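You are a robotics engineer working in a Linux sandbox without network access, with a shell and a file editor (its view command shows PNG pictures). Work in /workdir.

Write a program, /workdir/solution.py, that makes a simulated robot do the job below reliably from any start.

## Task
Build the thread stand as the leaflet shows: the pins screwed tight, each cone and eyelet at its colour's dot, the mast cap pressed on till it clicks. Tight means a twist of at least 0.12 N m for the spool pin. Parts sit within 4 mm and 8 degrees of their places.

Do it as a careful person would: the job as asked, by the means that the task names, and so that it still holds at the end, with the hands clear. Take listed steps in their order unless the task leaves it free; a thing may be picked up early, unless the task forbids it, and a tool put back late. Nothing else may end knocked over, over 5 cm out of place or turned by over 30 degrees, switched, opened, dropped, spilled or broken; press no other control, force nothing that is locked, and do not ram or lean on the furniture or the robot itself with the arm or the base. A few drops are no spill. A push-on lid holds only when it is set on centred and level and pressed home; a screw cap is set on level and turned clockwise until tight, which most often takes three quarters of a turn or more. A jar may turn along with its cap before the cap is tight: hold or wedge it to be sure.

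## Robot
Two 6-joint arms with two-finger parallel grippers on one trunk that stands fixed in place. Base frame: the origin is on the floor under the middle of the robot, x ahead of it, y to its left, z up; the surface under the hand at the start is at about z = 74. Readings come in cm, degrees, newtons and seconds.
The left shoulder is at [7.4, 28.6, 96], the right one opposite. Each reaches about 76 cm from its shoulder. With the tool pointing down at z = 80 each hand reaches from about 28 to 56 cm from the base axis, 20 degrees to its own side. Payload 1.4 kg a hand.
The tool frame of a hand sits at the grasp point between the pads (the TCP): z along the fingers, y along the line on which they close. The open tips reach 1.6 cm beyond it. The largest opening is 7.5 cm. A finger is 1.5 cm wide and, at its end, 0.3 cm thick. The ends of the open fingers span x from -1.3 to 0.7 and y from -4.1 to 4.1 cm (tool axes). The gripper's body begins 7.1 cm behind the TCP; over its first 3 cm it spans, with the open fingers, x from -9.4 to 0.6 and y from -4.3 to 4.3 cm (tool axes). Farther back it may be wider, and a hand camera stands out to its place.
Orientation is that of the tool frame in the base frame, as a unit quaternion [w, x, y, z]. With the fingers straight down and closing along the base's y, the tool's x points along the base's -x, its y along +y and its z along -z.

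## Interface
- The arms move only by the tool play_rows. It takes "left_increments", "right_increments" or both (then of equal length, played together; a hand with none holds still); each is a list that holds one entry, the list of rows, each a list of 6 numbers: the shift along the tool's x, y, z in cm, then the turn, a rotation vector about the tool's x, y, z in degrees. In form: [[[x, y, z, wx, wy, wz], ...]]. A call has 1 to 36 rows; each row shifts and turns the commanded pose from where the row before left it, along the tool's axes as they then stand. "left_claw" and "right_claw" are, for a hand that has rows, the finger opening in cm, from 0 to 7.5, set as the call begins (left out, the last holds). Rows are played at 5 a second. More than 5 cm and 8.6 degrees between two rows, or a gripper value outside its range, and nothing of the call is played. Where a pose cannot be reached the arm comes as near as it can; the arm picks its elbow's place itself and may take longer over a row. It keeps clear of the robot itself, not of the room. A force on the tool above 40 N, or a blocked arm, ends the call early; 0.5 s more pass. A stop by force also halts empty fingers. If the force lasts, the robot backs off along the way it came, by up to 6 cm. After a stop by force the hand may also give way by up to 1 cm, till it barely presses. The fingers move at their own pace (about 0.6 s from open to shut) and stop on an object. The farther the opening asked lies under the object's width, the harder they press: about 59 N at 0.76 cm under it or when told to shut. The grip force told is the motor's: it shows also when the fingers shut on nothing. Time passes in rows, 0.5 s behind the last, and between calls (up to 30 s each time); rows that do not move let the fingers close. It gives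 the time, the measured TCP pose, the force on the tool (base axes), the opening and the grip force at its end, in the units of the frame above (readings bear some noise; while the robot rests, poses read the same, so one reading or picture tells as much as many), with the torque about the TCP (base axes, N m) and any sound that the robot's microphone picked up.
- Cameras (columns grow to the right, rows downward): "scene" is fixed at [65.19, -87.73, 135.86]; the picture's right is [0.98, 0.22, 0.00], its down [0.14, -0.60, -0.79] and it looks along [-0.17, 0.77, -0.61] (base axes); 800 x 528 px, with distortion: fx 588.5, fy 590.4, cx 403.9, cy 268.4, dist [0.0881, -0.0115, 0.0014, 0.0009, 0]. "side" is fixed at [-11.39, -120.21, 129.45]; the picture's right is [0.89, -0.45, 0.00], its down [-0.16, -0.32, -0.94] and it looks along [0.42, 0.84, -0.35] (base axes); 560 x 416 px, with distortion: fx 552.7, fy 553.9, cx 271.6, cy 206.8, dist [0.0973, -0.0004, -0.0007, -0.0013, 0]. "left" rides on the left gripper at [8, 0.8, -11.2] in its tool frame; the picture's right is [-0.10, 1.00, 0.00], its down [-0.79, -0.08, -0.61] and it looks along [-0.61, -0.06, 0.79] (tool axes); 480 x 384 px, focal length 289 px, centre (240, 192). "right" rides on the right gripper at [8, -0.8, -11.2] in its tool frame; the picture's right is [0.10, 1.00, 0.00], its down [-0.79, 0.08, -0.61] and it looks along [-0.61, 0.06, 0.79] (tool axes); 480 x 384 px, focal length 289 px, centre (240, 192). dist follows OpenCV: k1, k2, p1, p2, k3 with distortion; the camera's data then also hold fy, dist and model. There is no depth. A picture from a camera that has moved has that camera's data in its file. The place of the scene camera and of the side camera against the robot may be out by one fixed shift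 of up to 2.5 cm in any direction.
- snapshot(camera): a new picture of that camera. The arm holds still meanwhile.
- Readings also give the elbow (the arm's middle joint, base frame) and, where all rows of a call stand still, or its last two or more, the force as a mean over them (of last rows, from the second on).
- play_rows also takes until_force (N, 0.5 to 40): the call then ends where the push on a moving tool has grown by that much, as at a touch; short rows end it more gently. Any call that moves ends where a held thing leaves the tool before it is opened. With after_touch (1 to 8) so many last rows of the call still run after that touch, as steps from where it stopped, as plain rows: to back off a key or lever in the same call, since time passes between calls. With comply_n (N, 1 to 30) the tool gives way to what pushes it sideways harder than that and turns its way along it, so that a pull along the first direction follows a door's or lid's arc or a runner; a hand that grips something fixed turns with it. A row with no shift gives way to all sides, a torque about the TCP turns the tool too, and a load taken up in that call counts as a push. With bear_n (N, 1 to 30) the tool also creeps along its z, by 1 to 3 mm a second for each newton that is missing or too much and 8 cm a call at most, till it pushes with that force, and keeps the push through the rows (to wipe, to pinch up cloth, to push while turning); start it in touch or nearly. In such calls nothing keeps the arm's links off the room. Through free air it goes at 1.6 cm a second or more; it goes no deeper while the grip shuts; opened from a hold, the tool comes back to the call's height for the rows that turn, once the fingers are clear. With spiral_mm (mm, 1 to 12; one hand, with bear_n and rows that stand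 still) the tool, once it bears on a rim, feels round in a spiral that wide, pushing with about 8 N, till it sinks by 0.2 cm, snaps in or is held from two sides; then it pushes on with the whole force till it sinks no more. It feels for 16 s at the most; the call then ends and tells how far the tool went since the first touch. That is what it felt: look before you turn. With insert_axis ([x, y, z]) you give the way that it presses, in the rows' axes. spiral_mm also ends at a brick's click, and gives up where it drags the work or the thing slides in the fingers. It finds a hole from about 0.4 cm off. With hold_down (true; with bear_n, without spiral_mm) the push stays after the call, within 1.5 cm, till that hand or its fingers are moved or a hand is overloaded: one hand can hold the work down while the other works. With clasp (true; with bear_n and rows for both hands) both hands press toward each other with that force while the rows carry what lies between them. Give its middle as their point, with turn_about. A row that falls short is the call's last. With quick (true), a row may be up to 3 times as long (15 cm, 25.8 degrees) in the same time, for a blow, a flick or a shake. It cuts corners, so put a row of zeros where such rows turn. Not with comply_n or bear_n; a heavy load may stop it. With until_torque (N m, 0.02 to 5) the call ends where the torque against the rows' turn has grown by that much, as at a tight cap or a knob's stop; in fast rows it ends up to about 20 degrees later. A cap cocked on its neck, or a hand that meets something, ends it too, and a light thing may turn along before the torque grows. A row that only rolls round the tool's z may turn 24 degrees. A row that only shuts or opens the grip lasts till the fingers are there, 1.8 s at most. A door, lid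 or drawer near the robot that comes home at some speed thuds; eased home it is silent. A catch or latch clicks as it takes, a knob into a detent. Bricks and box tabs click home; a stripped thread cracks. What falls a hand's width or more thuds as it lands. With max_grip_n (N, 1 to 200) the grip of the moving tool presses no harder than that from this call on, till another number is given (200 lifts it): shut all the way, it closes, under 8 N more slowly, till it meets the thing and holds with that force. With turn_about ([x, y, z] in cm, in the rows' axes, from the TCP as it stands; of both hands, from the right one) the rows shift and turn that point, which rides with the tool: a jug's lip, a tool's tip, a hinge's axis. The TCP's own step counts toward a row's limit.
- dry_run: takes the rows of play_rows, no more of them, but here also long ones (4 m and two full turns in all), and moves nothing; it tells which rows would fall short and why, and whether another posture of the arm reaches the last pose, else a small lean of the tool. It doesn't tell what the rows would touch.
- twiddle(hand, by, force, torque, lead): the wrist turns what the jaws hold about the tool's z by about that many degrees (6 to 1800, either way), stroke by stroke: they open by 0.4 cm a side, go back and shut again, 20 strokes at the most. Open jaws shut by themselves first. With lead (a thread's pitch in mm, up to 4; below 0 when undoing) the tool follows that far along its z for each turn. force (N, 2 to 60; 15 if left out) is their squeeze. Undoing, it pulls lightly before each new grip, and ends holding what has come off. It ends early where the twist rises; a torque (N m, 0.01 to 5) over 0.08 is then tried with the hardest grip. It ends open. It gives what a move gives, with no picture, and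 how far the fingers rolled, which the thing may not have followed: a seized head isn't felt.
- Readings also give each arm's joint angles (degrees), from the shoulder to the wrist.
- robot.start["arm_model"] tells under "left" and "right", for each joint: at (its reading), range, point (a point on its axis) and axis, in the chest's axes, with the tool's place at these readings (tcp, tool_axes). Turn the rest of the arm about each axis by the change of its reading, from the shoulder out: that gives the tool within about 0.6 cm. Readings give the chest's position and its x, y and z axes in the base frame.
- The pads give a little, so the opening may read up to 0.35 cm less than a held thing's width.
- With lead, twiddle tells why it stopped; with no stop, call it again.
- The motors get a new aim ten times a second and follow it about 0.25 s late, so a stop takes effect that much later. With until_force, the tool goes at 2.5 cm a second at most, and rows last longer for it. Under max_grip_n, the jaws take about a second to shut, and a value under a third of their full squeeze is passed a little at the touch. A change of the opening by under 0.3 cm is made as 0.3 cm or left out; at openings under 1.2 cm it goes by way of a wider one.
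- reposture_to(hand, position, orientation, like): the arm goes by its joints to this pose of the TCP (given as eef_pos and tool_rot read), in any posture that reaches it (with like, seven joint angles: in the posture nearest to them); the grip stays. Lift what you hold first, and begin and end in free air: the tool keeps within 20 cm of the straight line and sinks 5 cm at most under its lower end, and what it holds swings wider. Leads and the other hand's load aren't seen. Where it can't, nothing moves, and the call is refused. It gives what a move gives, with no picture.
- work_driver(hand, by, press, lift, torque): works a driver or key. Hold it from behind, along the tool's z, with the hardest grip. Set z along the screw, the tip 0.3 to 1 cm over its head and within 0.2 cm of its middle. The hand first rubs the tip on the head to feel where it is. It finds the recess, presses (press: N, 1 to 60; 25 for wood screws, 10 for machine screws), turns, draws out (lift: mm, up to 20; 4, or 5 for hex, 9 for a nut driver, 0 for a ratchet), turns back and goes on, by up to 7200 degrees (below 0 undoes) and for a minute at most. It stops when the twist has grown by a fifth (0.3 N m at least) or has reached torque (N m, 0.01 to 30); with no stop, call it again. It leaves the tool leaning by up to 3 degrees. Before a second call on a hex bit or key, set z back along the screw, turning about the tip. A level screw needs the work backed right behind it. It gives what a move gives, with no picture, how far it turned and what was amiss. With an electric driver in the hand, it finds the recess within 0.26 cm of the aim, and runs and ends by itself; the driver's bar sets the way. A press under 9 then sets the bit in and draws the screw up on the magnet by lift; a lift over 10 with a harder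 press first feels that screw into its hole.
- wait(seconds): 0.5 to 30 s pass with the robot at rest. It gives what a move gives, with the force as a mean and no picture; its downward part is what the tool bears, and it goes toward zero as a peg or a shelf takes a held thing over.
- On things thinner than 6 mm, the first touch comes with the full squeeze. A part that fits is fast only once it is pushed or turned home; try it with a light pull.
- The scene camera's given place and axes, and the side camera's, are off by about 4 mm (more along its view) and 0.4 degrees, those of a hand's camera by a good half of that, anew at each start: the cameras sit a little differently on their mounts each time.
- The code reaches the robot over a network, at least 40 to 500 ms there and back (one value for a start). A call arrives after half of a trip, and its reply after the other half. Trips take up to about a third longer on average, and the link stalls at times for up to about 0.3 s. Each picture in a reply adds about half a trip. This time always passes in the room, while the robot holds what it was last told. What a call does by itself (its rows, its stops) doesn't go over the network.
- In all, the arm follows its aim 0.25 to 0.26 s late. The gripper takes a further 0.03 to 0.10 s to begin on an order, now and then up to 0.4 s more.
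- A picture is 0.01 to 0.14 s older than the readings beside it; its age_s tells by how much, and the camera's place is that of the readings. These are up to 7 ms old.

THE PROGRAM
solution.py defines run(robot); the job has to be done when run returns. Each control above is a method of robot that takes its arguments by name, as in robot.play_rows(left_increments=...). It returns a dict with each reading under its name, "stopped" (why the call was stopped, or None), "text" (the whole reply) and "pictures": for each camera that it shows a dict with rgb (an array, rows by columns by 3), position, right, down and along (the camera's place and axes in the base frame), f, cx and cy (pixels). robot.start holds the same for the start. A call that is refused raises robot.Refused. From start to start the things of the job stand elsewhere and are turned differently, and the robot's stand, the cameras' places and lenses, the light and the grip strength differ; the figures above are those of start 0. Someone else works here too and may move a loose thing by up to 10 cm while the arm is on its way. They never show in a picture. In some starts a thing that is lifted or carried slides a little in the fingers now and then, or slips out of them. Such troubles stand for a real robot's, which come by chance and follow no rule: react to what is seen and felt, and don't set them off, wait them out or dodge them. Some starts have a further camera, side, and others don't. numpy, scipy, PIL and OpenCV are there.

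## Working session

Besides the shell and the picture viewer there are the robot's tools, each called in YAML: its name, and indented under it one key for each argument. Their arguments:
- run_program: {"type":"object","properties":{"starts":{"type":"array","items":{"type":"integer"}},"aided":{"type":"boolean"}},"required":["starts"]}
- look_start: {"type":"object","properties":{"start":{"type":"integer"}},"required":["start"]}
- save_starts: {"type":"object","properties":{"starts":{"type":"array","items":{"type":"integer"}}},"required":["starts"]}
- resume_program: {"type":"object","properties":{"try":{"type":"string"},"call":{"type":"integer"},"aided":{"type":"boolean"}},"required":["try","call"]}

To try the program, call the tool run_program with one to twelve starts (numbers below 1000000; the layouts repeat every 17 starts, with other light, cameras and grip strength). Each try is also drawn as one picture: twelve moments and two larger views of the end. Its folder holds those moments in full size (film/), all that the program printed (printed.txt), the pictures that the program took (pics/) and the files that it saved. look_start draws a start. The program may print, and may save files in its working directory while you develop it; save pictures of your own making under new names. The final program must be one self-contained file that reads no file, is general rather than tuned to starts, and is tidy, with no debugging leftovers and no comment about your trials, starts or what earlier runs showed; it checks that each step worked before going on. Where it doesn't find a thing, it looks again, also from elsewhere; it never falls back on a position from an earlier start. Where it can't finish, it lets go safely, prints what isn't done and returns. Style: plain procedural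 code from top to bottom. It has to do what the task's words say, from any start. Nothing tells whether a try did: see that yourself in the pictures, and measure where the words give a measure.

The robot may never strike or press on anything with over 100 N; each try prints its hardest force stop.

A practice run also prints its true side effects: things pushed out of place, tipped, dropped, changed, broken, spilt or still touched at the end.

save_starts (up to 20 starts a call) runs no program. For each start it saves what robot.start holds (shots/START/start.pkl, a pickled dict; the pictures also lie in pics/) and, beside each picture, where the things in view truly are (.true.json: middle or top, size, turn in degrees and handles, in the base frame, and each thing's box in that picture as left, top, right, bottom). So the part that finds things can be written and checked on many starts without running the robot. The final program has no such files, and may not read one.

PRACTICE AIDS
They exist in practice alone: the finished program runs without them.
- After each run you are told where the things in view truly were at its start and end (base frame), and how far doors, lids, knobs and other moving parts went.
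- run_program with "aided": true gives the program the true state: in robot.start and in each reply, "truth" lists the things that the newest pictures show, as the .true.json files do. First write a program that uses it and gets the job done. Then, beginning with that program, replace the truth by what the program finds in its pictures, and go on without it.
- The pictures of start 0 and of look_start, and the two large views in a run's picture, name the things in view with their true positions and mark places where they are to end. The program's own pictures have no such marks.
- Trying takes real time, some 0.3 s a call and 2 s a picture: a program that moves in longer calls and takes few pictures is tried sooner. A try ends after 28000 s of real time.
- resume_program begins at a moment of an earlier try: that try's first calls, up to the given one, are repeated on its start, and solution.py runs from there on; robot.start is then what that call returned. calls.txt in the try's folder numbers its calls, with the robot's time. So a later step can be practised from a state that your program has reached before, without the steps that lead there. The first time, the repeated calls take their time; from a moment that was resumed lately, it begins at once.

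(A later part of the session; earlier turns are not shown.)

```bash
cd /workdir && sed -n 331,703p src/h_do.py
```

```text
                set_down(move)
            return
    raise RuntimeError('there is no room to work')


def clear_round(parts):
    """Puts aside the nearest neighbour of some parts that can't be got at."""
    near = sorted((p for p in loose(*MOVABLE) if p is not parts[0]), key=lambda p: apart(p, parts).min())
    put_aside([p for p in near if apart(p, parts).min() < 12], points_of(parts)[:-1], 12)


def fetch(parts, seat, rise, hold=None):
    """Gets one of the parts into a hand in a way that suits its seat, and tells the move that is left."""
    doubtful = list(parts)
    for _ in range(16):
        move = min((plan_move(part, seat, rise, hold) for part in parts), key=lambda m: m['cost'])
        if move['cost'] == np.inf:
            seek(doubtful.pop()) if doubtful else clear_round([parts[0], dict(parts[0], pose=seat)])
            continue
        note('move', move['cost'], move['last'], centre(move['part']).round(), move['place'][:3, 3].round(), round(np.degrees(np.arccos(-move['grasp']['pose'][2, 2]))))
        if take(move):
            if move['last']:
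                return move
            set_down(move)
    raise RuntimeError(f"the {parts[0]['kind']} could not be picked up")


# ---------------------------------------------------------------- drawing the base nearer

def overreach(B):
    """By how much a stud or the guide's seat lies beyond the reach at which it can be worked on with ease."""
    seat, shifts = B @ pose(SEATS['guide'][0]), np.arange(-12, 8, .5)
    outward = rot(Z, bearing(min(SIDE, key=lambda hand: radius(hand, seat[:3, 3])), seat[:3, 3]))[:, 0]
    reached = np.isfinite(hold_costs('guide', seat, np.outer(shifts, outward), ENTRIES['guide'][1]).min((1, 2)))
    return max(np.min([radius(hand, apply(B, STUDS)) for hand in SIDE], 0).max() - 61,
               3.5 - shifts[reached].max(initial=-12))


def best_pull():
    """The best hand, grasp and way in which to draw the base, and the parts that are in that way."""
    base, B, best = state['base'], state['base']['pose'], (np.inf,)
    things = [(p, points_of([p])[:-1]) for p in loose(*SHAPES)] + [(dict(kind=None), state['strange'])]
    costs, length = hold_costs('base', B, rise=3)[0, :, 0], min(overreach(B) + 2.5, 7)
    fitted = points_of([p for p in state['parts'] if 'seat' in p and p is not base])
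    for k in np.flatnonzero(np.isfinite(costs)):
        hand, g = holds_of('base')[k]
        costs[k] += crowding(hand, B @ g['pose'], 9, g['body'], fitted)
    for k in np.argsort(costs)[:min(14, np.isfinite(costs).sum())]:
        hand, g = holds_of('base')[k]
        for aside in (-20, 0, 20):
            way = -rot(Z, bearing(hand, apply(B, SOCKET)) + aside)[:, 0] * length
            stages = [shifted(B, share * way) for share in (0, .5, 1)]
            swept = cKDTree(np.concatenate([apply(P, SKINS['base'])[:, :2] for P in stages]))
            postures = [joints_for(hand, P @ g['pose']) for P in stages]
            in_way = [p for p, points in things if len(points) and (
                swept.query(points[:, :2])[0].min() < 2.2
                or min(gaps(hand, q, g['body'], points)[:-1].min() for q in postures) < 1)]
            cost = (costs[k] + awkwardness(hand, stages[2] @ g['pose']) + abs(aside) / 20 + 1.5 * overreach(stages[2])
                    + sum(2 if p['kind'] in MOVABLE else np.inf for p in in_way))
            if cost < best[0]:
                best = cost, hand, g, way, in_way
    return best


def draw_base(allowance):
    """Draws the base toward an arm, eased off the table by its socket, till all of it is within reach."""
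    base = state['base']
    for _ in range(40):
        cost, *pull = best_pull() if overreach(base['pose']) > allowance else [np.inf]
        if cost == np.inf:
            return
        hand, g, way, in_way = pull
        note('pull', cost, hand, g['across'], way, [p['kind'] for p in in_way], overreach(base['pose']))
        if in_way:
            length = (overreach(base['pose']) + 9) / norm(way)
            swept = np.concatenate([points_of([base]) + share * way for share in np.linspace(0, length, 4)])
            put_aside(in_way, swept, 1)
        elif reach_down(dict(part=base, hand=hand, grasp=g, turn=np.eye(4))):
            T = here(hand)
            squeeze(hand, SQUEEZE['base'])
            if holding(base) and straight(hand, shifted(T, 2.4 * Z), step=.6):
                note(' lifted', (here(hand) - T)[:3, 3], F(hand))
                straight(hand, shifted(T, way + 2.4 * Z), step=.5)
            note(' pulled', (here(hand) - T)[:3, 3], F(hand))
            if holding(base):
                straight(hand, shifted(T, (here(hand) - T)[:3, 3] * [1, 1, 0]), step=.5)
                base['pose'] = shifted(base['pose'], (here(hand) - T)[:3, 3] * [1, 1, 0])
            let_go(base, 5)
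            find_stand()
            report(base)


# ---------------------------------------------------------------- screwing

def best_stroke(seat, *but):
    """The worth, the hand, the grasp and the headings, clockwise, with which a nut is best turned at its seat."""
    headings, points, best = np.arange(175, -180, -5), obstacles(*but), (-np.inf,)
    for hand in SIDE:
        for g in NUT_GRASPS:
            poses = pose(seat[:3, 3] + .3 * Z, rot(Z, headings)) @ g['pose']
            cost = np.maximum(awkwardness(hand, poses), awkwardness(hand, shifted(poses, Z)))
            entry, postures = cost + awkwardness(hand, shifted(poses, 3 * Z)), joints_for(hand, poses)
            bent = postures[:, 2] > min(41, postures[cost < 7, 2].max(initial=0) - 12)    # a straight arm is too stiff
            fine = [easy and gaps(hand, q, g['body'], points).min() > .5
                    for q, easy in zip(postures, bent & (cost < 7))]
            for run in np.split(np.arange(len(headings)), np.flatnonzero(np.diff(fine)) + 1):
                worth = min(5 * (len(run) - 1), 190) - 20 * g['cost'] - 10 * np.mean(cost[run])
                starts = run[:max(3, len(run) - 18)]
                if fine[run[0]] and len(run) > 10 and worth > best[0] and entry[starts].min() < np.inf:
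                    best = worth, hand, g, *headings[[run[0], starts[entry[starts].argmin()], run[-1]]]
    return best


def free_stroke(seat, *but):
    """The best hand, grasp and headings for a nut, once the loose parts that hinder all of them are put aside."""
    for _ in range(4):
        _, *stroke = best_stroke(seat, *but)
        if stroke:
            return stroke
        clear_round([dict(kind='pin', pose=seat)])
    raise RuntimeError('a stud is out of reach')


def arc(hand, axis, G, start, end, step=7.5):
    """The path of a tool that holds a thing by G and turns it about an upright axis."""
    headings = np.linspace(start, end, int(abs(end - start) / step) + 2)[1:]
    return list(joints_for(hand, pose(axis, rot(Z, headings)) @ G))


def start_thread(part, T, last):
    """Sets the nut on its stud and turns it. Tells whether a light pull then fails to lift it."""
    hand, P, G = part['hand'], T @ part['held'], inv(part['held'])
    start = heading(P[:, 0])
    end = max(last, start - 110)
    straight(hand, shifted(T, .1 * Z), step=.5)
    note(' on', (here(hand) - T)[:3, 3], F(hand))
    play(hand, arc(hand, P[:3, 3] + .2 * Z, G, start, end))
    low = here(hand)
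    note(' turn', (here(hand) @ inv(G) - P)[:3, 3], F(hand))
    straight(hand, shifted(told(hand), 1.7 * Z), step=.4)
    note(' pull', (here(hand) @ inv(G) - P)[:3, 3], F(hand))
    if (here(hand) - low)[2, 3] + .045 * state['reply'][hand + '_wrist_force'][2] < .38:    # it pulls back
        straight(hand, shifted(told(hand), -1.35 * Z), step=.4)
        return True
    play(hand, arc(hand, P[:3, 3] + 2.2 * Z, G, end, start))
    return False


def turn_nut(part, seat, first, easy, last):
    """Turns a started nut stroke by stroke, till the twist rises and the fingers slip, or they go astray."""
    hand, g, felt = part['hand'], part['grasp'], part['felt']
    axis, G = seat.copy(), g['pose']
    stops = np.linspace(first, last, int(np.ceil((first - last) / 60)) + 1)
    limit = max(part['turned'] + 500, 2650)

    def at_nut():
        return axis + max(.55 - part['turned'] / 3600, 0) * Z           # the thread's pitch is a millimetre

    def swing_back(to):
        grip(hand, g['opening'])
        state['told'][hand] = read_pose(hand)
        now = first + 20 - (first + 20 - heading((here(hand) @ inv(G))[:, 0])) % 360
        play(hand, arc(hand, at_nut(), G, now, to, 16), quick=True)

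    def turn(start, end):
        if not (holding(part) and play(hand, arc(hand, at_nut(), G, start, end)) and holding(part)):
            return False
        part['turned'] += start - end
        felt.append(state['reply'][hand + '_wrist_torque'][2])
        if part['turned'] > 1650:
            rises = np.sort(felt)[::-1] - np.median(felt[:25])
            part['slack'] = not (rises[9] > .095 or rises[3] > .13 or rises[1] > .13 and rises[0] > .2)
        across = here(hand)[:3, 1] * [1, 1, 0]
        axis[:] += .3 * across * (across @ ((here(hand) @ inv(G))[:3, 3] - axis)) * (start - end > 20)
        return part['slack'] and part['turned'] < limit and norm(axis - seat) < .45

    going = True
    while going:
        swing_back(first)
        settle(hand, pose(at_nut(), rot(Z, first)) @ G, .1)
        squeeze(hand, SQUEEZE['pin'])
        halts = np.sort(np.r_[stops, stops[1:] + 12])[::-1] if part['turned'] + first - last > 1750 else stops
        going = all(turn(start, end) for start, end in zip(halts, halts[1:]))
    note(' felt', part['turned'], axis - seat, (100 * np.array(felt)).round().astype(int).tolist(), F(hand))
    swing_back(easy)


def turn_on(part):
    """Takes a fresh look at a pin that is started but slack, grips it anew and turns it on."""
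    find_stand()
    draw_base(1.5)
    hand, g, *stroke = free_stroke(part['pose'], part)
    note('stroke again', hand, g['cost'] * 15, *stroke)
    seat = part['pose'][:3, 3]
    T = pose(seat, rot(Z, stroke[1])) @ g['pose']
    travel(hand, shifted(T, rise_over('pin', part['pose'], T) * Z), claw=g['opening'])
    straight(hand, shifted(T, 3 * Z), step=1.5)
    shift = seen_shift(look(hand), state['base'], seat)
    straight(hand, shifted(T, shift + 2.6 * Z), step=.7)
    straight(hand, shifted(T, shift + .6 * Z), step=.7)
    part.update(hand=hand, grasp=g, held=inv(g['pose']))
    turn_nut(part, seat + shift, *stroke)
    let_go(part, rise_over('pin', part['pose'], T))


# ---------------------------------------------------------------- fitting parts

# Aims round the place that the picture shows: along the camera's view, in which it tells least, across, and turned.
TRIES = ((0, 0, 0), (0, 0, 0), (-.16, 0, 0), (.16, 0, 0), (-.32, 0, 0), (.32, 0, 0), (0, .14, 0), (0, -.14, 0),
         (.08, 0, 8), (.08, 0, -8), (-.08, 0, 8), (-.08, 0, -8), (-.16, .15, 0), (.16, -.15, 0), (-.16, -.15, 0),
         (.16, .15, 0), (-.48, 0, 0), (.48, 0, 0), (0, 0, 15), (0, 0, -15))


def seen_shift(view, target, point, part=None):
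    """How far from where it is thought to be a picture shows a point of the target, past the part in the hand."""
    B = state['base']['pose']
    T = inv(B) @ true_tool(view['hand'], view['q'])
    in_front = posed(SHAPES[part['kind']], T @ part['held'], False) if part else []
    seen, match = see_stand(view, B, 1, in_front)
    seen = seen if match > .35 else B
    closer, fine = locate([view], stand(target) + in_front, seen, [.15, .15, .1, 0, 0, 0], reaches=(5, 4, 2.5, 1.5))
    note(' target', apply(seen @ inv(B), point) - point, match, apply(closer @ inv(B), point) - point, fine)
    return apply((closer if fine > .4 else seen) @ inv(B), point) - point


def line_up(part, target, P):
    """The tool's pose that puts a held part at P, as seen from just above. None if the part has slid too far."""
    hand, (entry, rise, _) = part['hand'], ENTRIES[part['kind']]
    for _ in range(3):
        view = look_in_hand(part)
        T = shifted(P, seen_shift(view, target, P[:3, 3] + entry * Z, part)) @ inv(part['held'])
        if not fits_at(part, T) or part['kind'] == 'cap' and T[2, 2] > -.55:
            return None
        off = untwist(inv(here(hand)) @ shifted(T, rise * Z))
        if norm(off[:3]) < .7 and norm(off[3:]) < 4:
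            break
        straight(hand, shifted(T, rise * Z), step=1)
    return T


def slide_down(hand, T, levels):
    """Lowers the tool level by level over T; tells the last level that it reached before anything held it up."""
    reached = np.inf
    for z in levels:
        straight(hand, shifted(T, z * Z), step=.4)
        if height_over(hand, T) > max(z, 0) + .65:
            note('  BLOCKED', z, (here(hand) - T)[:3, 3], height_over(hand, T), F(hand)[:14])
            break
        reached = z
    return reached


def press_home(hand, T):
    """Pushes straight down at T, harder and harder. Tells whether a click was heard."""
    for _ in range(30):
        if state['clicked'] or state['reply'][hand + '_wrist_force'][2] > 34:
            break
        lower = joints_for(hand, shifted(T, (height_over(hand, T) - .4) * Z))
        if not play(hand, [inverse(hand, state['told'][hand]) + .8 * (lower - loaded_joints(hand))]):
            break
        note('  press', (true_tool(hand, loaded_joints(hand)) - T)[:3, 3], F(hand)[:14])
    return state['clicked']


def engage(part, target, P, stroke):
    """Tries a held part on its target till it goes on. Gives the tool's pose at the seat, or None."""
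    hand, kind = part['hand'], part['kind']
    entry, rise, levels = ENTRIES[kind]
    for along, across, turn in TRIES:
        T = line_up(part, target, P @ upright(0, 0, turn, 0)) if holding(part) else None
        if T is None:
            if turn:
                continue
            break
        T = shifted(T, along * np.cross(T[:3, 1], Z) + across * T[:3, 1])
        straight(hand, shifted(T, (entry + .45) * Z), step=.5)
        settle(hand, shifted(T, (entry + .45) * Z), .08)
        state['clicked'] = False
        if kind == 'pin':
            home = start_thread(part, T, stroke[-1])
        else:
            home = slide_down(hand, T, levels) <= SLIDES_FROM.get(kind, 0) and (kind != 'cap' or press_home(hand, T))
        if home and holding(part):
            return T
        straight(hand, shifted(T, rise * Z), step=.7)


def put_on(parts, target, place):
    """Tries to fit one of the parts on the target, at a place on the base."""
    kind = parts[0]['kind']
    seat, rise, hold, stroke = state['base']['pose'] @ pose(place), ENTRIES[kind][1], None, None
    if kind == 'pin':
        found = free_stroke(seat)
        hold, stroke = found[:2], found[2:]
        note('stroke', hold[0], hold[1]['cost'] * 15, *stroke)
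    move = fetch(parts, seat, rise, hold)
    part, hand = move['part'], move['hand']
    P = pose(seat[:3, 3], rot(Z, stroke[1])) if stroke else move['place']
    travel(hand, shifted(P, rise * Z) @ inv(part['held']), part)
    T = engage(part, target, P, stroke)
    if T is None and (holding(part) or kind not in SLIDES_FROM or norm((here(hand) @ part['held'] - P)[:2, 3]) > 1):
        if not dropped(part):
            put_aside([part])
        find_stand()
        return
    if stroke:
        part.update(slack=True, turned=0, felt=[])
        turn_nut(part, (T @ part['held'])[:3, 3], *stroke)
    elif T is not None:
        straight(hand, shifted(T, max(height_over(hand, T) - .1, 0) * Z), step=.7)
    let_go(part, rise_over(kind, P, P @ inv(part['held'])))
    fix(part, pose(place))
    for rounds_left in range(8, -1, -1) if stroke else []:
        if not sits(part, []):
            return recover(part)
        if not (part['slack'] and rounds_left):
            break
        turn_on(part)


# ---------------------------------------------------------------- checking

def in_place(part, view, B):
    """Whether a picture that has the base at B shows a part in its seat."""
    kind, seat = part['kind'], B @ part['seat']
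    P, match = locate([view], stand(part), B, [.15, .15, .4, 0, 0, 0])
    note('  in', kind, in_sight(view, [apply(seat, SKINS[kind])]).mean(), match, (P - B)[2, 3])
    return (in_sight(view, [apply(seat, SKINS[kind])]).mean() > .5 and abs(P - B)[2, 3] < .4
            and match > (.35 if kind in ('pin', 'holder', 'guide') else .5)
            and (kind != 'cone' or painted([view], kind, seat, part['colour']) > .3))


def sits(part, sights):
    """Whether a part sits in its place. Where the sights don't show that, more are added to them.

    Each new one also tells whether the base has stayed where it was.
    """
    if any(in_place(part, *sight) for sight in sights):
        return True
    for aside in (0, 30, -30):
        p, B = centre(part), state['base']['pose']
        view = watch(part['hand'], (p + B[:3, 3]) / 2 if p[2] < 90 else p - 4 * Z, 32,
                     np.clip(radius(part['hand'], p) - 27, 15, 40), aside)
        seen, match = see_stand(view, B, 1)
        note(' sits', untwist(inv(B) @ seen)[[0, 1, 2, 5]], match)
        if match < .45 or norm((seen - B)[:2, 3]) > .6:
            find_stand()
        elif match > .7 and abs(heading((inv(B) @ seen)[:, 0])) > .6:
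            move_stand(seen)
        sights.append((view, seen))
        if in_place(part, view, seen):
            return True
    return False


def recover(part):
    """Finds a part that is not in its seat."""
    note('MISSING', part['kind'], part.get('colour'))
    del part['seat']
    part['slack'] = False
    seek(part)


def check_stand():
    """Looks whether the uppermost part at each place is in its seat, and finds those that are not."""
    sights = []
    for place in np.r_[[SOCKET], STUDS]:
        for kind in reversed(list(SEATS)[1:]):
            part = built(kind, place)
            if part and sits(part, sights):
                break
            if part:
                recover(part)
```

```bash
cd /workdir && cat src/e_parts.py; cat im.py; cat q30.py; cat mk.sh; cat src/t22.py; cat fin.py
```

```text
# ---------------------------------------------------------------- the parts

PIN = [solid(0, 1.4, 1.09), solid(1.4, 7.75, .3, edges='sides'), solid(7.75, 8, .3, .16, edges='top')]
HOLDER = [solid(0, .3, 2.82), solid(.31, .31, 2.82), solid(.3, 3.72, 1.97, 1.74, edges='sides'),
          solid(3.72, 4.38, 1.74, 1.39, edges='sides'), solid(4.39, 4.39, 1.39), solid(4.39, 4.39, .36)]
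CONE = [solid(0, 1.05, 2.25), solid(1.05, 9.8, 2.78, 2.05), solid(9.8, 10.2, 2.05, 1.73),
        solid(10.2, 11, 1.46, 1.42, edges='top'), solid(11.01, 11.01, 1.16)]
TUBE = [solid(0, 12.5, .69, a=.5), solid(12.51, 12.51, .45, a=.5)]
EXTENSION = [solid(0, .3, .26, .41, a=.5, edges='foot'), solid(.3, 2.4, .41, a=.5, edges='sides'),
             solid(2.4, 10.4, .68, a=.49), solid(10.4, 11.8, .38, a=.5, edges='top'),
             solid(11.8, 12.6, .27, edges='top')]
EYELETS = [solid(z0, z1, r, at=(x, -1.04)) for z0, z1, r in ((0, .7, .73), (.71, .71, .27)) for x in STUDS[:, 0]]
GUIDE = ([solid(0, 1.4, .92, a=.48, edges='top'), solid(1.41, 1.41, .42, a=.48)] + EYELETS
         + [prism(rectangle(*x, -.38, .38, .59), rectangle(*x, -.38, .38, .6))
            for x in ((-12.95, -1.4), (1.4, 12.95))])
HELD_GUIDE = ([solid(0, 1.4, .9, a=.48), solid(1.41, 1.41, .42, a=.48), box(-12.95, 12.95, -.38, .38, 0, .6, None)]
              + EYELETS)
CAP = [solid(0, 1.45, .92), solid(1.45, 1.8, .92, .68, edges='top')]


def posed(shape, T, edges=True):
    """A shape at a pose; without edges it only hides things."""
    return [dict(s, lo=apply(T, s['lo']), hi=apply(T, s['hi']), planes=s['planes'] @ inv(T),
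                 edges=s['edges'] if edges else None) for s in shape if edges or not s['flat']]


def skin(shape):
    """Points about a centimetre apart on a shape's sides and tops."""
    points = []
    for s in shape:
        lo, hi = s['lo'], s['hi']
        rings = [hi + (lo - hi) * t for t in np.linspace(0, 1, int(hi[0, 2] - lo[0, 2]) + 2)]
        rings += [hi + (hi.mean(0) - hi) * t for t in np.linspace(0, 1, 8)]
        points += [r + (np.roll(r, -1, 0) - r) * t for r in rings for t in np.linspace(0, 1, 30)]
    points = np.concatenate(points)
    return points[np.unique(np.round(points / .9), axis=0, return_index=True)[1]]


def hand_body(opening, part=None):
    """Faces and corners of boxes round the hand, its camera and the part that it holds."""
    solids = gripper(opening) + [box(-8, -.8, -3.6, 3.6, -19, -10), box(0, 8, -1.5, 1.5, -14, -11.4),
                                 box(7.8, 10.5, -2.1, 2.1, -13.8, -10.9)]
    corners = np.array([np.r_[s['lo'], s['hi']] for s in solids])
    corners[..., 2] = np.minimum(corners[..., 2], .5)          # the very tips may touch the table
    planes = np.array([s['planes'] for s in solids])
    if part:
        s = box(*np.c_[SKINS[part['kind']].min(0), SKINS[part['kind']].max(0)].ravel())
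        planes = np.r_[planes, [s['planes'] @ inv(part['held'])]]
        corners = np.r_[corners, [apply(part['held'], np.r_[s['lo'], s['hi']])]]
    return planes, corners


def grasp(height, toward, tilt, depth, across, cost=0.0, at=(0, 0)):
    """A way to hold a part: at a height on its axis, so deep along the fingers, so wide."""
    G = tool((*at, height), toward, tilt) @ pose((.4 * max(1 - depth, 0), 0, -depth))
    return dict(pose=G, across=across, opening=across + 1.8, body=hand_body(across + 1.8), cost=cost)


RACK = [box(-6.2, 6.2, -2.6, 2.6, 0, .8)] + [solid(.8, 3, 1.25, a=.5, at=(x, 0)) for x in (-3.2, 3.2)]
IN_RACK = dict(tube=pose((-3.2, 0, .78)), extension=pose((3.2, 0, .78)))
FULL_RACK = RACK + posed(TUBE, IN_RACK['tube']) + posed(EXTENSION, IN_RACK['extension'])
SHAPES = dict(base=BASE, pin=PIN, holder=HOLDER, cone=CONE, tube=TUBE, extension=EXTENSION,
              guide=GUIDE, cap=CAP, rack=RACK, full_rack=FULL_RACK)
SKINS = {kind: skin(shape) for kind, shape in SHAPES.items()}
LOOKS = dict(holder=['white'], cone=COLOURS, extension=['dark'], cap=['orange'])
# The tilts at which a part can rest, and the turns about its axis that leave it the same.
TILTS = dict(pin=[0, 97], holder=[0, 107.3, 180], cone=[0, 94.8], cap=[0, 90, 180], tube=[90, 0],
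             extension=[90, 0], guide=[0])
ROUND = range(0, 360, 15)
SPINS = dict(base=[0], pin=ROUND, holder=ROUND, cone=ROUND, tube=[0, 180], extension=[0, 180],
             guide=[0], cap=ROUND)
MOVABLE = ('pin', 'holder', 'cone', 'guide', 'cap')
SQUEEZE = dict(base=200, pin=38, holder=30, cone=20, tube=45, extension=45, guide=45, cap=200)

# The mast's pieces are best held so that the hand's camera sees their foot: not beyond a steepest tilt.
NUT_GRASPS = [grasp(.8 + t / 130, 0, t, 1, 2.15, t / 15) for t in (0, 10, 20, 30, 40)]
GRASPS = dict(
    base=[grasp(3.1 + t / 200, a, t, .7, (2.3, 3.25)[a % 180 > 0], abs(t - 20) / 40, SOCKET[:2])
          for a in range(0, 360, 90) for t in range(0, 61, 5)],
    pin=NUT_GRASPS + [grasp(5.9, 0, 66, 1.1, .6, 2), grasp(4.8, 0, -52, 1.3, .6, 2.5), grasp(4.8, 0, -60, 1.2, .6, 2.5)]
    + [grasp(6, 0, t, .6, .6, 3) for t in (20, 45)]
    + [grasp(h, 0, t + a, .8 + t / 130, w, cost) for a in (97, -97) for h, w, cost, tilts in
       ((3.6, .6, 2, (0, 20, 40)), (2.8, .6, 4, (-25, 30, 47)), (.7, 2.15, 5, (10, 30, 45))) for t in tilts],
    holder=[grasp(2.6, 0, t, .4, 3.5, abs(t - 25) / 40) for t in range(-5, 56, 10)]
    + [grasp(3.5, 0, 60, depth, 3.4, cost) for depth, cost in ((1, 3), (1.7, 12))]
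    + [grasp(2.8, 0, t, .4, 3.5, 2) for t in (75, 107, 135, 165, 180, 195, -107, -75, -60)],
    cone=[grasp(8, 0, t, -.4, 4.4, abs(t - 45) / 40) for t in range(5, 76, 10)]
    + [grasp(6, 0, t, -.4, 4.8, 2) for t in (95, 120, -95, -70, -50)]
    + [dict(grasp(6, 0, t, 1, 4.8, 7), opening=7.4, roll=.55) for t in (50, 72, 95, 118, 140, -50, -72, -95, -118)],
    tube=[grasp(h, a, t, .3, w, cost + abs(t - 35) / 40 + 3 * (t > steepest))
          for h, steepest in ((11, 25), (8.5, 35), (6.5, 45))
          for a, w, cost in ((0, 1.4, 0), (90, 2.4, 1)) for t in range(5, 76, 10)]
    + [grasp(9, 90, t, 1.1, 2.4, 3) for t in (60, 90, 120, -90, -60)],
    extension=[grasp(h, a, t, 0, w, cost + abs(t - 45) / 40 + 3 * (t > steepest))
               for h, steepest in ((7.5, 35), (5.7, 55))
               for a, w, cost in ((0, 1.4, 0), (90, 2.4, 1)) for t in range(5, 76, 10)]
    + [grasp(7, 90, t, 1.1, 2.4, 3) for t in (60, 90, 120, -90, -60)],
    guide=[grasp(.75 + abs(t) / 150, a, t, 1, 1.84, abs(t - 20) / 40) for a in (0, 180) for t in range(-10, 46, 10)]
    + [grasp(1.12 + t / 160, a, t, 1, 2.8, 1 + abs(t - 35) / 40) for a in (90, 270) for t in (15, 25, 35, 40, 45)],
    cap=[grasp(.8 + t / 150, 0, t, 1, 1.84, abs(t - 20) / 40) for t in range(0, 46, 5)]
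    + [grasp(h, 0, t, 1.2, 1.84, 2) for h, t in ((1.1, 50), (1.2, -40), (.7, 140), (.7, -130), (.9, 90), (.9, -90))])

# Where on the base the parts belong, in the leaflet's order.
SEATS = dict(pin=STUDS, holder=STUDS + 1.4 * Z, cone=STUDS + 1.7 * Z, tube=[(0, 4.4, 1.6)],
             extension=[(0, 4.4, 11.7)], guide=[(0, 4.4, 22.1)], cap=[(0, 4.4, 23.5)])
# For each kind: the height over its seat at which it meets its partner, from which it is lined up,
# and at which to feel whether it goes on.
ENTRIES = dict(pin=(.9, 3, ()), holder=(6.6, 7.8, (5.6, 4.5, 3.4, 2.3, 1.1, -.2)),
               cone=(6.3, 7.5, (5.2, 3.1, 1.5, -.2)), tube=(2.8, 4, (1.9, -.2)),
               extension=(2.4, 3.6, (1.5, -.3)), guide=(2.2, 3.3, (1.4, .6, -.3)), cap=(.8, 2, (-.1,)))
SLIDES_FROM = dict(holder=4.5, cone=3.1)        # from here on these find their seats by their own weight
from dev import *
# im.py cols scale RUN:idx,idx ...
ims=[]
for a in sys.argv[3:]:
    run,idx=a.split(':'); L=load(run)
    for i in idx.split(','):
        e=L[int(i)]; im=draw(view_of(e),[],s=float(sys.argv[2])); im=im[:int(im.shape[0]*300/384)].copy()
        cv2.putText(im,f"{run[-2:]}/{i} {e['cam'][0]} {e['tag']} t={e['r']['time']:.0f}",(4,14),0,.5,(0,0,255),1); ims.append(im)
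c=int(sys.argv[1]); ims+=[ims[0]*0]*(-len(ims)%c)
cv2.imwrite('v/a.png',np.vstack([np.hstack(ims[i:i+c]) for i in range(0,len(ims),c)]))
from q24 import *
import time
def groups(run):
    L=load(run); G=[];cur=[]
    for i,e in enumerate(L):
        if e['tag']=='watch' and e['parts']: cur.append(i)
        else:
            if len(cur)>1: G.append(cur)
            cur=[]
    if len(cur)>1: G.append(cur)
    return L,G
def set_state(run,e):
    f=sorted(glob.glob(f'runs/{run}*/s*.pkl'),key=lambda f:float(f.split('/s')[-1][:-4]))
    st=pickle.load(open(f[0] if f else glob.glob(f"runs/*_start{run.split('start')[1]}/s*.pkl")[0],'rb'))
    state.update(st); setup(e); state['parts']=[dict(p) for p in e['parts']]; state['base']=state['parts'][0]; state['lays']={}
def lost(e):
    """parts whose believed place is off, with truth"""
    out=[]
    for kind in NAME:
        P=[p for p in state['parts'] if p['kind']==kind]; T=[t for t in e['truth'] if t['name']==NAME[kind]]
        if not P or not T or kind=='base': continue
        D=np.array([[norm((centre(p)-t['centre'])*[1,1,.5]) for t in T] for p in P])
        for i,j in zip(*linear_sum_assignment(np.minimum(D,8))):
            if D[i,j]>.9 and 'seat' not in P[i]: out.append((P[i],T[j]))
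    return out
def test(run,idx,L):
    e=L[idx[0]]; set_state(run,e); V=[view_of(L[i],True) for i in idx]
    for part,t in lost(e):
        N=[]; dev.note=lambda *a:N.append(a); part.pop('missed',0); t0=time.time()
        spot(part,V,norm((GRID-centre(part))[...,:2])<14)
        print(run,idx,part['kind'],t['centre'],t['tilt'],'OK ' if norm(centre(part)-t['centre'])<1 else 'BAD',N[-1][2],f'{time.time()-t0:.0f}s')
if __name__=='__main__':
  for d in sorted(glob.glob('runs/%s_*'%sys.argv[1])):
    run=os.path.basename(d); L,G=groups(run)
    for g in G:
        for k in range(0,min(len(g),6)-1,2): test(run,g[k:k+2],L)
#!/bin/bash
cat /workdir/src/[a-w]_*.py /workdir/src/x_dev.py "$@" > /workdir/solution.py; python3 -m py_compile /workdir/solution.py
python3 /workdir/chk.py
_run=run; _begin=begin; _bearings=get_bearings
def begin(robot): state['resumed']=robot.start['time']>0 and resume(robot); state['resumed'] or _begin(robot)
def get_bearings():
    if not state['resumed']: _bearings(); grip('left',0); note('MAPPED',len(state['parts']),state['reply']['time']); save_state(f"s{state['reply']['time']:.1f}")
def print(*a):
    import traceback,sys
    __import__('builtins').print(*a); note('Runt PRINT',*a,traceback.format_exc() if sys.exc_info()[0] else '')
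def run(robot): guarded(lambda:_run(robot))
# builds the tidy solution.py from src (drops note/report statements)
import ast,glob,re,subprocess
src=''.join(open(f).read() for f in sorted(glob.glob('/workdir/src/[a-i]_*.py')))
drop=set()
for n in ast.walk(ast.parse(src)):
    if isinstance(n,ast.Expr) and isinstance(n.value,ast.Call) and getattr(n.value.func,'id','') in('note','report'): drop|=set(range(n.lineno,n.end_lineno+1))
out=''.join(l for i,l in enumerate(src.splitlines(True),1) if i not in drop)
out=re.sub(r'\n+(# -{20,})',r'\n\n\n\1',out).rstrip()+'\n'
open('/workdir/solution.py','w').write(out); tree=ast.parse(out)
for f in ast.walk(tree):
    if isinstance(f,ast.FunctionDef):
        st={n.id for n in ast.walk(f) if isinstance(n,ast.Name) and isinstance(n.ctx,ast.Store)}|{a.arg for a in f.args.args}
        ld={n.id for n in ast.walk(f) if isinstance(n,ast.Name) and isinstance(n.ctx,ast.Load)}
        if st-ld-{'_'}: print('unused local',f.name,st-ld-{'_'})
print('lines',out.count('\n'),'long',[i for i,l in enumerate(out.split('\n'),1) if len(l)>120])
subprocess.run(['python3','/workdir/chk.py'])
```

```bash
cd /workdir && ls runs/057_start160/pics | grep png | awk 'NR%10==0' | tr '\n' ' ' | head -c 1500; echo; cat runs/057_start160/pics/$(ls runs/057_start160/pics | grep json | tail -1) | head -c 600; echo; grep -c snapshot runs/057_start160/calls.txt; grep snapshot runs/057_start160/calls.txt | awk '{print NR":"$1":"$2}' | awk -F: '$3>1650' | tr '\n' ' ' | head -c 6000
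```

```text
015_left.png 042_right.png 069_left.png 1000_left.png 1021_right.png 1051_left.png 1072_right.png 1103_left.png 1124_right.png 1152_left.png 1174_right.png 1204_left.png 1223_right.png 1254_right.png 1276_right.png 1306_right.png 1328_right.png 1357_right.png 1379_right.png 1409_right.png 1431_right.png 1455_right.png 1486_left.png 1507_right.png 1538_left.png 1559_right.png 1588_left.png 1609_right.png 1632_right.png 1655_right.png 1685_left.png 1706_right.png 1736_left.png 1757_right.png 1788_left.png 1809_right.png 1839_left.png 1860_right.png 1890_left.png 1911_right.png 1944_left.png 1965_right.png 1995_left.png 2016_right.png 2049_left.png 2070_right.png 379_left.png 559_left.png 718_left.png 804_right.png 878_right.png 936_right.png 990_left.png 
{"position": [33.78, 14.89, 102.35], "right": [0.2834, 0.9587, 0.0263], "down": [0.4495, -0.1569, 0.8794], "along": [0.8472, -0.2373, -0.4754], "f": 289.3, "cx": 240.0, "cy": 192.0, "age_s": 0.108}
530
100:884:1662.9 101:895:1679.2 102:897:1682.5 103:899:1692.3 104:905:1700.2 105:912:1710.1 106:923:1726.7 107:925:1729.2 108:928:1734.4 109:930:1736.1 110:932:1738.6 111:934:1741.3 112:936:1744.2 113:938:1746.0 114:940:1748.4 115:942:1751.5 116:945:1755.6 117:947:1757.4 118:949:1759.7 119:951:1762.3 120:953:1765.0 121:955:1766.8 122:957:1769.1 123:959:1772.3 124:962:1782.7 125:965:1792.4 126:967:1800.2 127:969:1803.6 128:971:1808.6 129:979:1825.0 130:983:1835.0 131:986:1840.5 132:988:1842.3 133:990:1844.6 134:992:1847.3 135:994:1850.1 136:996:1851.9 137:998:1854.4 138:1000:1857.6 139:1003:1861.7 140:1005:1863.4 141:1007:1865.7 142:1009:1868.3 143:1011:1871.0 144:1013:1872.9 145:1015:1875.3 146:1017:1878.4 147:1019:1884.8 148:1021:1886.6 149:1030:1906.2 150:1034:1916.4 151:1037:1922.1 152:1039:1923.9 153:1041:1926.2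 154:1043:1929.0 155:1045:1931.8 156:1047:1933.5 157:1049:1935.9 158:1051:1939.0 159:1054:1943.1 160:1056:1944.9 161:1058:1947.2 162:1060:1949.8 163:1062:1952.5 164:1064:1954.2 165:1066:1956.6 166:1068:1959.8 167:1070:1966.3 168:1072:1968.1 169:1081:1987.6 170:1085:1997.8 171:1088:2003.9 172:1090:2005.6 173:1092:2008.0 174:1094:2010.8 175:1096:2013.6 176:1098:2015.4 177:1100:2017.7 178:1102:2020.9 179:1105:2025.2 180:1107:2026.9 181:1109:2029.2 182:1111:2031.8 183:1113:2034.6 184:1115:2036.3 185:1117:2038.9 186:1119:2042.1 187:1121:2048.3 188:1123:2050.1 189:1132:2069.9 190:1136:2080.0 191:1139:2085.8 192:1141:2087.6 193:1143:2089.9 194:1145:2092.7 195:1147:2095.5 196:1149:2097.2 197:1151:2099.6 198:1153:2102.7 199:1156:2106.8 200:1158:2108.5 201:1160:2110.9 202:1162:2113.4 203:1164:2116.2 204:1166:2117.9 205:1168:2120.3 206:1170:2123.5 207:1172:2129.7 208:1174:2131.5 209:1184:2152.5 210:1188:2162.8 211:1191:2168.6 212:1193:2170.4 213:1195:2172.8 214:1197:2175.6 215:1199:2178.5 216:1201:2180.2 217:1203:2182.7 218:1205:2185.9 219:1208:2189.9 220:1210:2191.6 221:1212:2193.9 222:1214:2196.5 223:1216:2199.3 224:1218:2201.0 225:1220:2203.4 226:1222:2206.5 227:1224:2212.7 228:1226:2214.5 229:1235:2234.2 230:1239:2244.4 231:1242:2249.9 232:1244:2251.7 233:1246:2254.0 234:1248:2256.8 235:1250:2259.6 236:1252:2261.3 237:1254:2263.7 238:1256:2266.8 239:1259:2271.0 240:1261:2272.7 241:1263:2275.1 242:1265:2277.7 243:1267:2280.5 244:1269:2282.2 245:1271:2284.6 246:1273:2287.8 247:1275:2293.8 248:1277:2295.7 249:1286:2315.2 250:1290:2325.6 251:1293:2331.4 252:1295:2333.2 253:1297:2335.5 254:1299:2338.4 255:1301:2341.2 256:1303:2342.9 257:1305:2345.3 258:1307:2348.4 259:1310:2352.4 260:1312:2354.3 261:1314:2356.8 262:1316:2359.3 263:1318:2362.1 264:1320:2363.8 265:1322:2366.2 266:1324:2369.3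 267:1326:2375.0 268:1328:2376.9 269:1337:2396.5 270:1341:2406.7 271:1344:2412.4 272:1346:2414.1 273:1348:2416.4 274:1350:2419.2 275:1352:2422.0 276:1354:2423.9 277:1356:2426.3 278:1358:2429.5 279:1361:2433.5 280:1363:2435.3 281:1365:2437.7 282:1367:2440.2 283:1369:2443.0 284:1371:2444.7 285:1373:2447.1 286:1375:2450.3 287:1377:2456.0 288:1381:2467.6 289:1385:2477.9 290:1387:2485.1 291:1389:2488.2 292:1391:2493.3 293:1400:2513.0 294:1404:2523.2 295:1407:2528.9 296:1409:2530.6 297:1411:2533.0 298:1413:2535.7 299:1415:2538.5 300:1417:2540.2 301:1419:2542.6 302:1421:2545.8 303:1424:2549.8 304:1426:2551.6 305:1428:2553.9 306:1430:2556.4 307:1432:2559.2 308:1434:2560.9 309:1436:2563.3 310:1438:2566.5 311:1440:2572.6 312:1442:2574.4 313:1451:2594.1 314:1455:2604.3 315:1458:2610.1 316:1460:2611.8 317:1462:2614.1 318:1464:2616.9 319:1466:2619.7 320:1468:2621.5 321:1470:2623.8 322:1472:2627.0 323:1475:2631.1 324:1477:2632.8 325:1479:2635.1 326:1481:2637.7 327:1483:2640.4 328:1485:2642.2 329:1487:2644.6 330:1489:2647.7 331:1491:2653.6 332:1493:2655.3 333:1501:2673.8 334:1505:2684.1 335:1508:2689.8 336:1510:2691.6 337:1512:2694.1 338:1514:2696.8 339:1516:2699.6 340:1518:2701.3 341:1520:2703.7 342:1522:2706.8 343:1525:2710.9 344:1527:2712.8 345:1529:2715.4 346:1531:2717.9 347:1533:2720.7 348:1535:2722.4 349:1537:2724.8 350:1539:2727.9 351:1542:2734.7 352:1544:2736.4 353:1546:2739.0 354:1548:2741.8 355:1550:2744.7 356:1552:2746.9 357:1554:2749.6 358:1556:2752.8 359:1559:2757.8 360:1561:2759.5 361:1563:2761.9 362:1565:2764.5 363:1567:2767.3 364:1569:2769.1 365:1571:2771.5 366:1573:2774.5 367:1577:2785.7 368:1580:2795.4 369:1582:2802.7 370:1584:2806.1 371:1586:2811.3 372:1595:2831.1 373:1599:2841.1 374:1602:2846.6 375:1604:2848.4 376:1606:2850.7 377:1608:2853.5 378:1610:2856.2 379:1612:2858.1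 380:1614:2860.4 381:1616:2863.7 382:1619:2867.7 383:1621:2869.4 384:1623:2871.8 385:1625:2874.3 386:1627:2877.1 387:1629:2878.8 388:1631:2881.2 389:1633:2884.4 390:1635:2890.8 391:1637:2892.5 392:1645:2911.4 393:1649:2921.6 394:1652:2927.2 395:1654:2929.0 396:1656:2931.4 397:1658:2934.2 398:1660:2936.9 399:1662:2938.7 400:1664:2941.2 401:1666:2944.3 402:1669:2948.3 403:1671:2950.0 404:1673:2952.4 405:1675:2954.9 406:1677:2957.7 407:1679:2959.5 408:1681:2961.8 409:1683:2965.0 410:1685:2970.9 411:1687:2972.6 412:1697:2992.8 413:1701:3002.9 414:1704:3008.3 415:1706:3010.1 416:1708:3012.4 417:1710:3015.2 418:1712:3017.9 419:1714:3019.8 420:1716:3022.1 421:1718:3025.2 422:1721:3029.3 423:1723:3031.0 424:1725:3033.4 425:1727:3036.0 426:1729:3038.7 427:1731:3040.5 428:1733:3042.8 429:1735:3046.0 430:1737:3051.8 431:1739:3053.5 432:1747:3072.2 433:1751:3082.4 434:1754:3088.0 435:1756:3089.9 436:1758:3092.3 437:1760:3095.0 438:1762:3097.8 439:1764:3099.6 440:1766:3101.9 441:1768:3105.1 442:1771:3109.2 443:1773:3111.0 444:1775:3113.3 445:1777:3115.9 446:1779:3118.6 447:1781:3120.4 448:1783:3122.7 449:1785:3125.8 450:1787:3131.5 451:1789:3133.1 452:1798:3152.7 453:1802:3162.9 454:1805:3168.6 455:1807:3170.3 456:1809:3172.7 457:1811:3175.4 458:1813:3178.2 459:1815:3179.9 460:1817:3182.2 461:1819:3185.4 462:1822:3189.6 463:1824:3191.3 464:1826:3193.6 465:1828:3196.2 466:1830:3199.0 467:1832:3200.8 468:1834:3203.1 469:1836:3206.3 470:1838:3212.1 471:1840:3213.8 472:1851:3235.0 473:1855:3245.1 474:1858:3250.7 475:1860:3252.4 476:1862:3254.8 477:18
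```

```bash
cd /workdir && cat > pm.py <<'E'
# pm.py cols scale RUN_startN i,j,k  (i = ordinal of the snapshot, 1-based; negative from the end)
import sys,glob,cv2,numpy as np,os
run=sys.argv[3]; F=sorted(glob.glob(f'runs/{run}/pics/*.png'),key=lambda f:int(os.path.basename(f).split('_')[0]))
S=[l.split() for l in open(f'runs/{run}/calls.txt') if 'snapshot' in l]
F=F[len(F)-len(S):]
ims=[]
for i in sys.argv[4].split(','):
    i=int(i); k=i-1 if i>0 else i
    im=cv2.resize(cv2.imread(F[k]),None,fx=float(sys.argv[2]),fy=float(sys.argv[2]),interpolation=cv2.INTER_AREA); im=im[:int(im.shape[0]*300/384)].copy()
    cv2.putText(im,f"{i} {os.path.basename(F[k])} t={S[k][1]}",(4,14),0,.5,(0,0,255),1); ims.append(im)
c=int(sys.argv[1]); ims+=[ims[0]*0]*(-len(ims)%c)
cv2.imwrite('v/a.png',np.vstack([np.hstack(ims[i:i+c]) for i in range(0,len(ims),c)]))
E
python3 pm.py 3 1 057_start160 104,105,106,107,124,125,126,127,128,129,130,147; sed -n '/^def find_guide/,/^def /p' src/f_find.py; sed -n '/^def likeness/,/^def /p' src/f_find.py
```

```text
def find_guide(views, allowed):
    spots = GRID + .6 * Z
    seen = sum(in_sight(v, spots) for v in views)
    _, row = best_row([sum(paint_at(v, c, spots) for v in views) * allowed / (seen + .3) for c in COLOURS], .5)
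    seeing = best_views(views, row[:3, 3], 6)
    T = locate(seeing, GUIDE, row @ pose(1.04 * Y), [1, 1, 0, 0, 0, 3], search=1.5)[0]
    return [dict(kind='guide', pose=T, score=likeness(seeing, 'guide', T))] if seeing else []


def find_rack(views, allowed):
def likeness(views, kind, T):
    """How well the views show a part of this kind at a pose, from 0 to about 0.7."""
    shifts = (GRID[:5, :5].reshape(-1, 3) - GRID[2, 2]) * .3
    measures = [on_edges(v, SHAPES[kind], T, shifts) for v in views]
    measures = sorted((m[:, m[0].sum(1).argmax()] for m in measures), key=lambda m: -m[0].sum())
    score = rating(measures[:max(2, len(views) - 2)])
    if kind in LOOKS:
        score *= min(1, .4 + max(painted(views, kind, T, name) for name in LOOKS[kind]))
    return score


def right_way_round(views, T):
```

View /workdir/v/a.png

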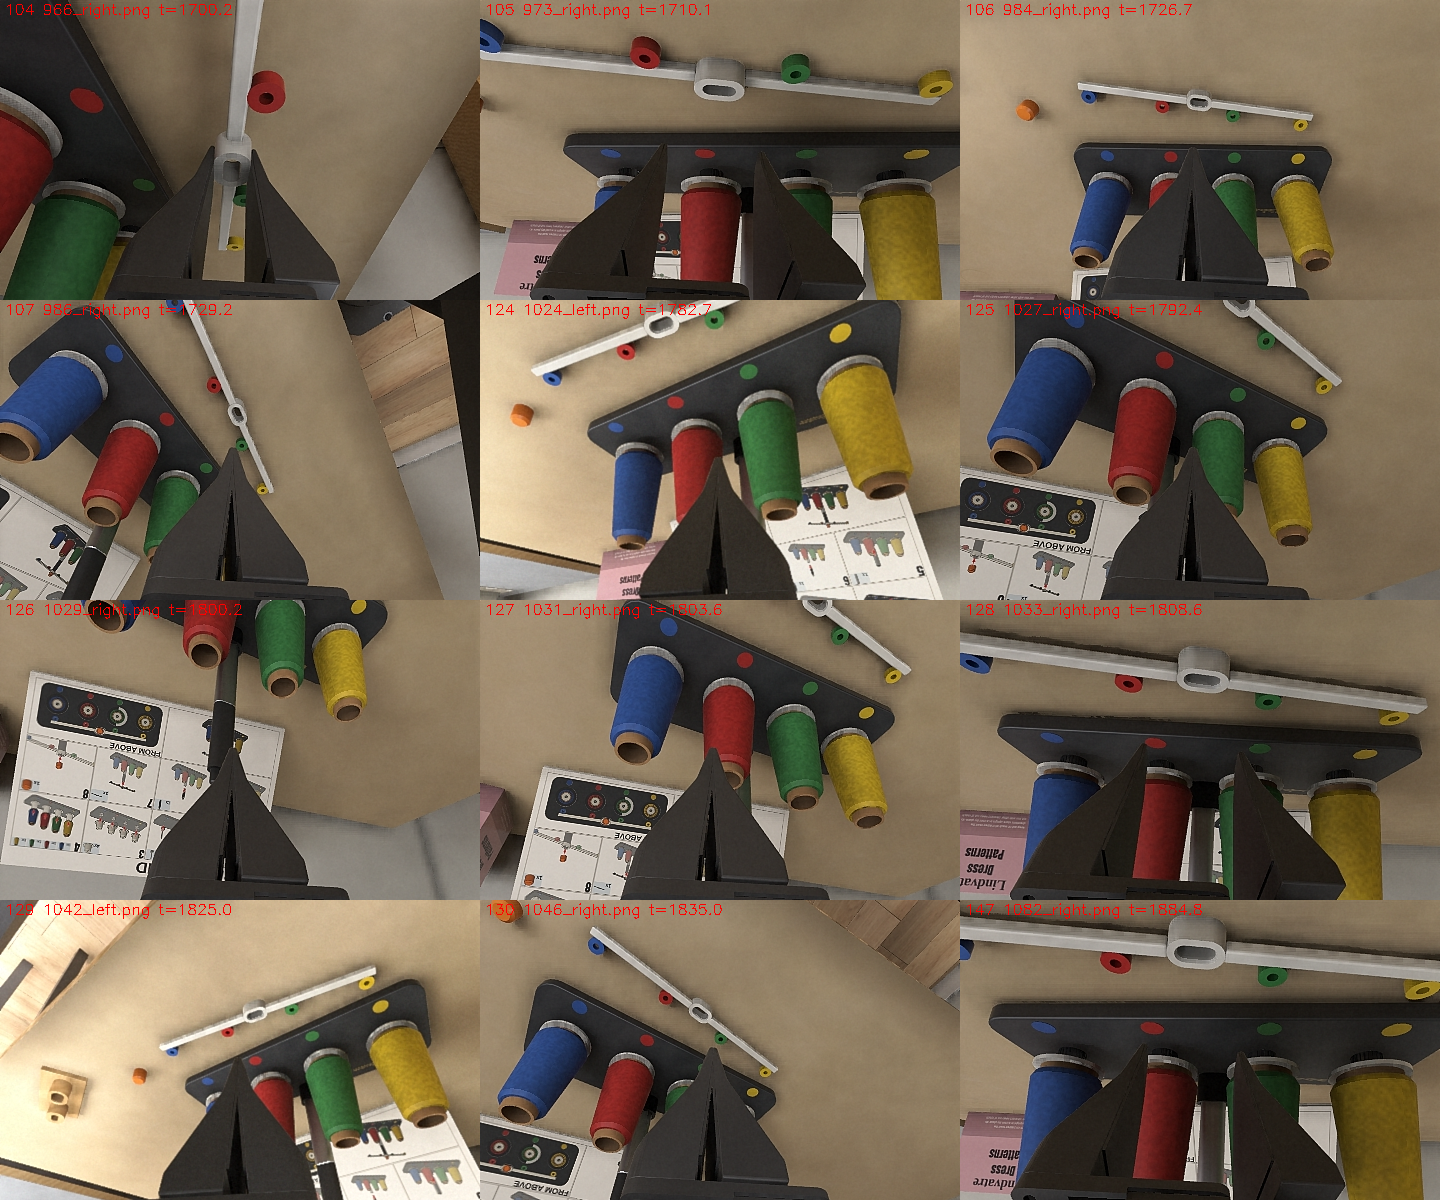

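```bash
cd /workdir && sed -n '/^def best_row/,/^def /p' src/*.py | head -50; sed -n '/^def paint_at/,/^def /p' src/[a-i]_*.py;  sed -n '/^def paint(/,/^def /p' src/[a-i]_*.py; sed -n '/^def best_views/,/^def /p' src/[a-i]_*.py;  sed -n '/^def painted/,/^def /p' src/[a-i]_*.py; grep -n "find_guide\|best_row" src/[a-i]_*.py; grep -n "^GRID\|^CELL\|^WITHIN\|^COLOURS\|^STUDS\|^DOTS\|^HUES\|^PAINT" src/[a-i]_*.py
```

```text
def best_row(maps, slack):
    """The score and the pose of the best row of yellow, green, red and blue spots in maps of the table."""
    size = 2 * int(slack / CELL) + 1
    maps = [cv2.blur(cv2.dilate(m, np.ones((size, size))), (3, 3)) for m in maps]
    best = 0, np.eye(4)
    for yaw in range(0, 360, 3):
        steps = np.round(np.outer(STUDS[:, 0], rot(Z, yaw)[:2, 0]) / CELL).astype(int)
        score = sum(np.roll(m, -step, (0, 1)) for m, step in zip(maps, steps))
        if score.max() > best[0]:
            best = score.max(), upright(*GRID.reshape(-1, 3)[score.argmax(), :2], yaw)
    return best


def find_base(views):
def paint_at(view, name, points):
    return paint(sample(view, cv2.blur(view['rgb'], (2, 2)), points), name) * in_sight(view, points)


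def best_row(maps, slack):
def paint(rgb, name):
    """How much each pixel looks like a colour, from 0 to 1."""
    hue, vivid, light = cv2.split(cv2.cvtColor(rgb, cv2.COLOR_RGB2HSV))
    if name == 'white':
        return np.clip((.32 - vivid) / .12, 0, 1) * np.clip((light - 70) / 40, 0, 1)
    if name == 'dark':
        return np.clip((125 - light) / 35, 0, 1) * np.clip((.45 - vivid) / .15, 0, 1)
    middle, spread, least = PAINTS[name]
    return np.exp(-.5 * (wrap(hue - middle) / spread) ** 2) * np.clip((vivid - least) / .15, 0, 1)


def sample(view, image, points):
def best_views(views, p, count):
    """The nearest views that show a place."""
    around = [p + [[0, 0, 0], [3, 0, 0], [-3, 0, 0], [0, 3, 0], [0, -3, 0]]]
    rated = [(in_sight(v, around).mean() / norm(v['eye'][:3, 3] - p), i) for i, v in enumerate(views)]
    return [views[i] for worth, i in sorted(rated, reverse=True)[:count] if worth > .008]


def greyness(view):
def painted(views, kind, T, name):
    """How much of a part has a colour."""
    inside = [apply(T, SKINS[kind] * [.6, .6, .9])]
    return (sum(paint_at(v, name, inside).mean() for v in views)
            / (sum(in_sight(v, inside).mean() for v in views) + .01))


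def likeness(views, kind, T):
src/f_find.py:40:def best_row(maps, slack):
src/f_find.py:59:        score, row = best_row([paint_at(view, c, spots) * sample(view, on_plate, spots) for c in COLOURS], 1)
src/f_find.py:264:def find_guide(views, allowed):
src/f_find.py:267:    _, row = best_row([sum(paint_at(v, c, spots) for v in views) * allowed / (seen + .3) for c in COLOURS], .5)
src/f_find.py:303:            found = find_guide(views, allowed)
src/h_do.py:88:        return find_guide(wiped, allowed & (to_plate >= .3))
src/c_vis.py:41:COLOURS = ('yellow', 'green', 'red', 'blue')
src/c_vis.py:42:STUDS = np.array([[x, -.8, 1.6] for x in (-12, -4, 4, 12)])
src/f_find.py:5:PAINTS = dict(yellow=(46, 8, .5), green=(120, 30, .2), red=(3, 11, .4), blue=(221, 20, .3),
src/f_find.py:10:CELL = .5
src/f_find.py:11:GRID = np.stack(np.meshgrid(np.arange(18, 90, CELL), np.arange(-72, 72, CELL), [TABLE], indexing='ij'), -1)[:, :, 0]
src/f_find.py:12:WITHIN_REACH = np.minimum(*(radius(hand, GRID) for hand in SIDE)) < 77
```

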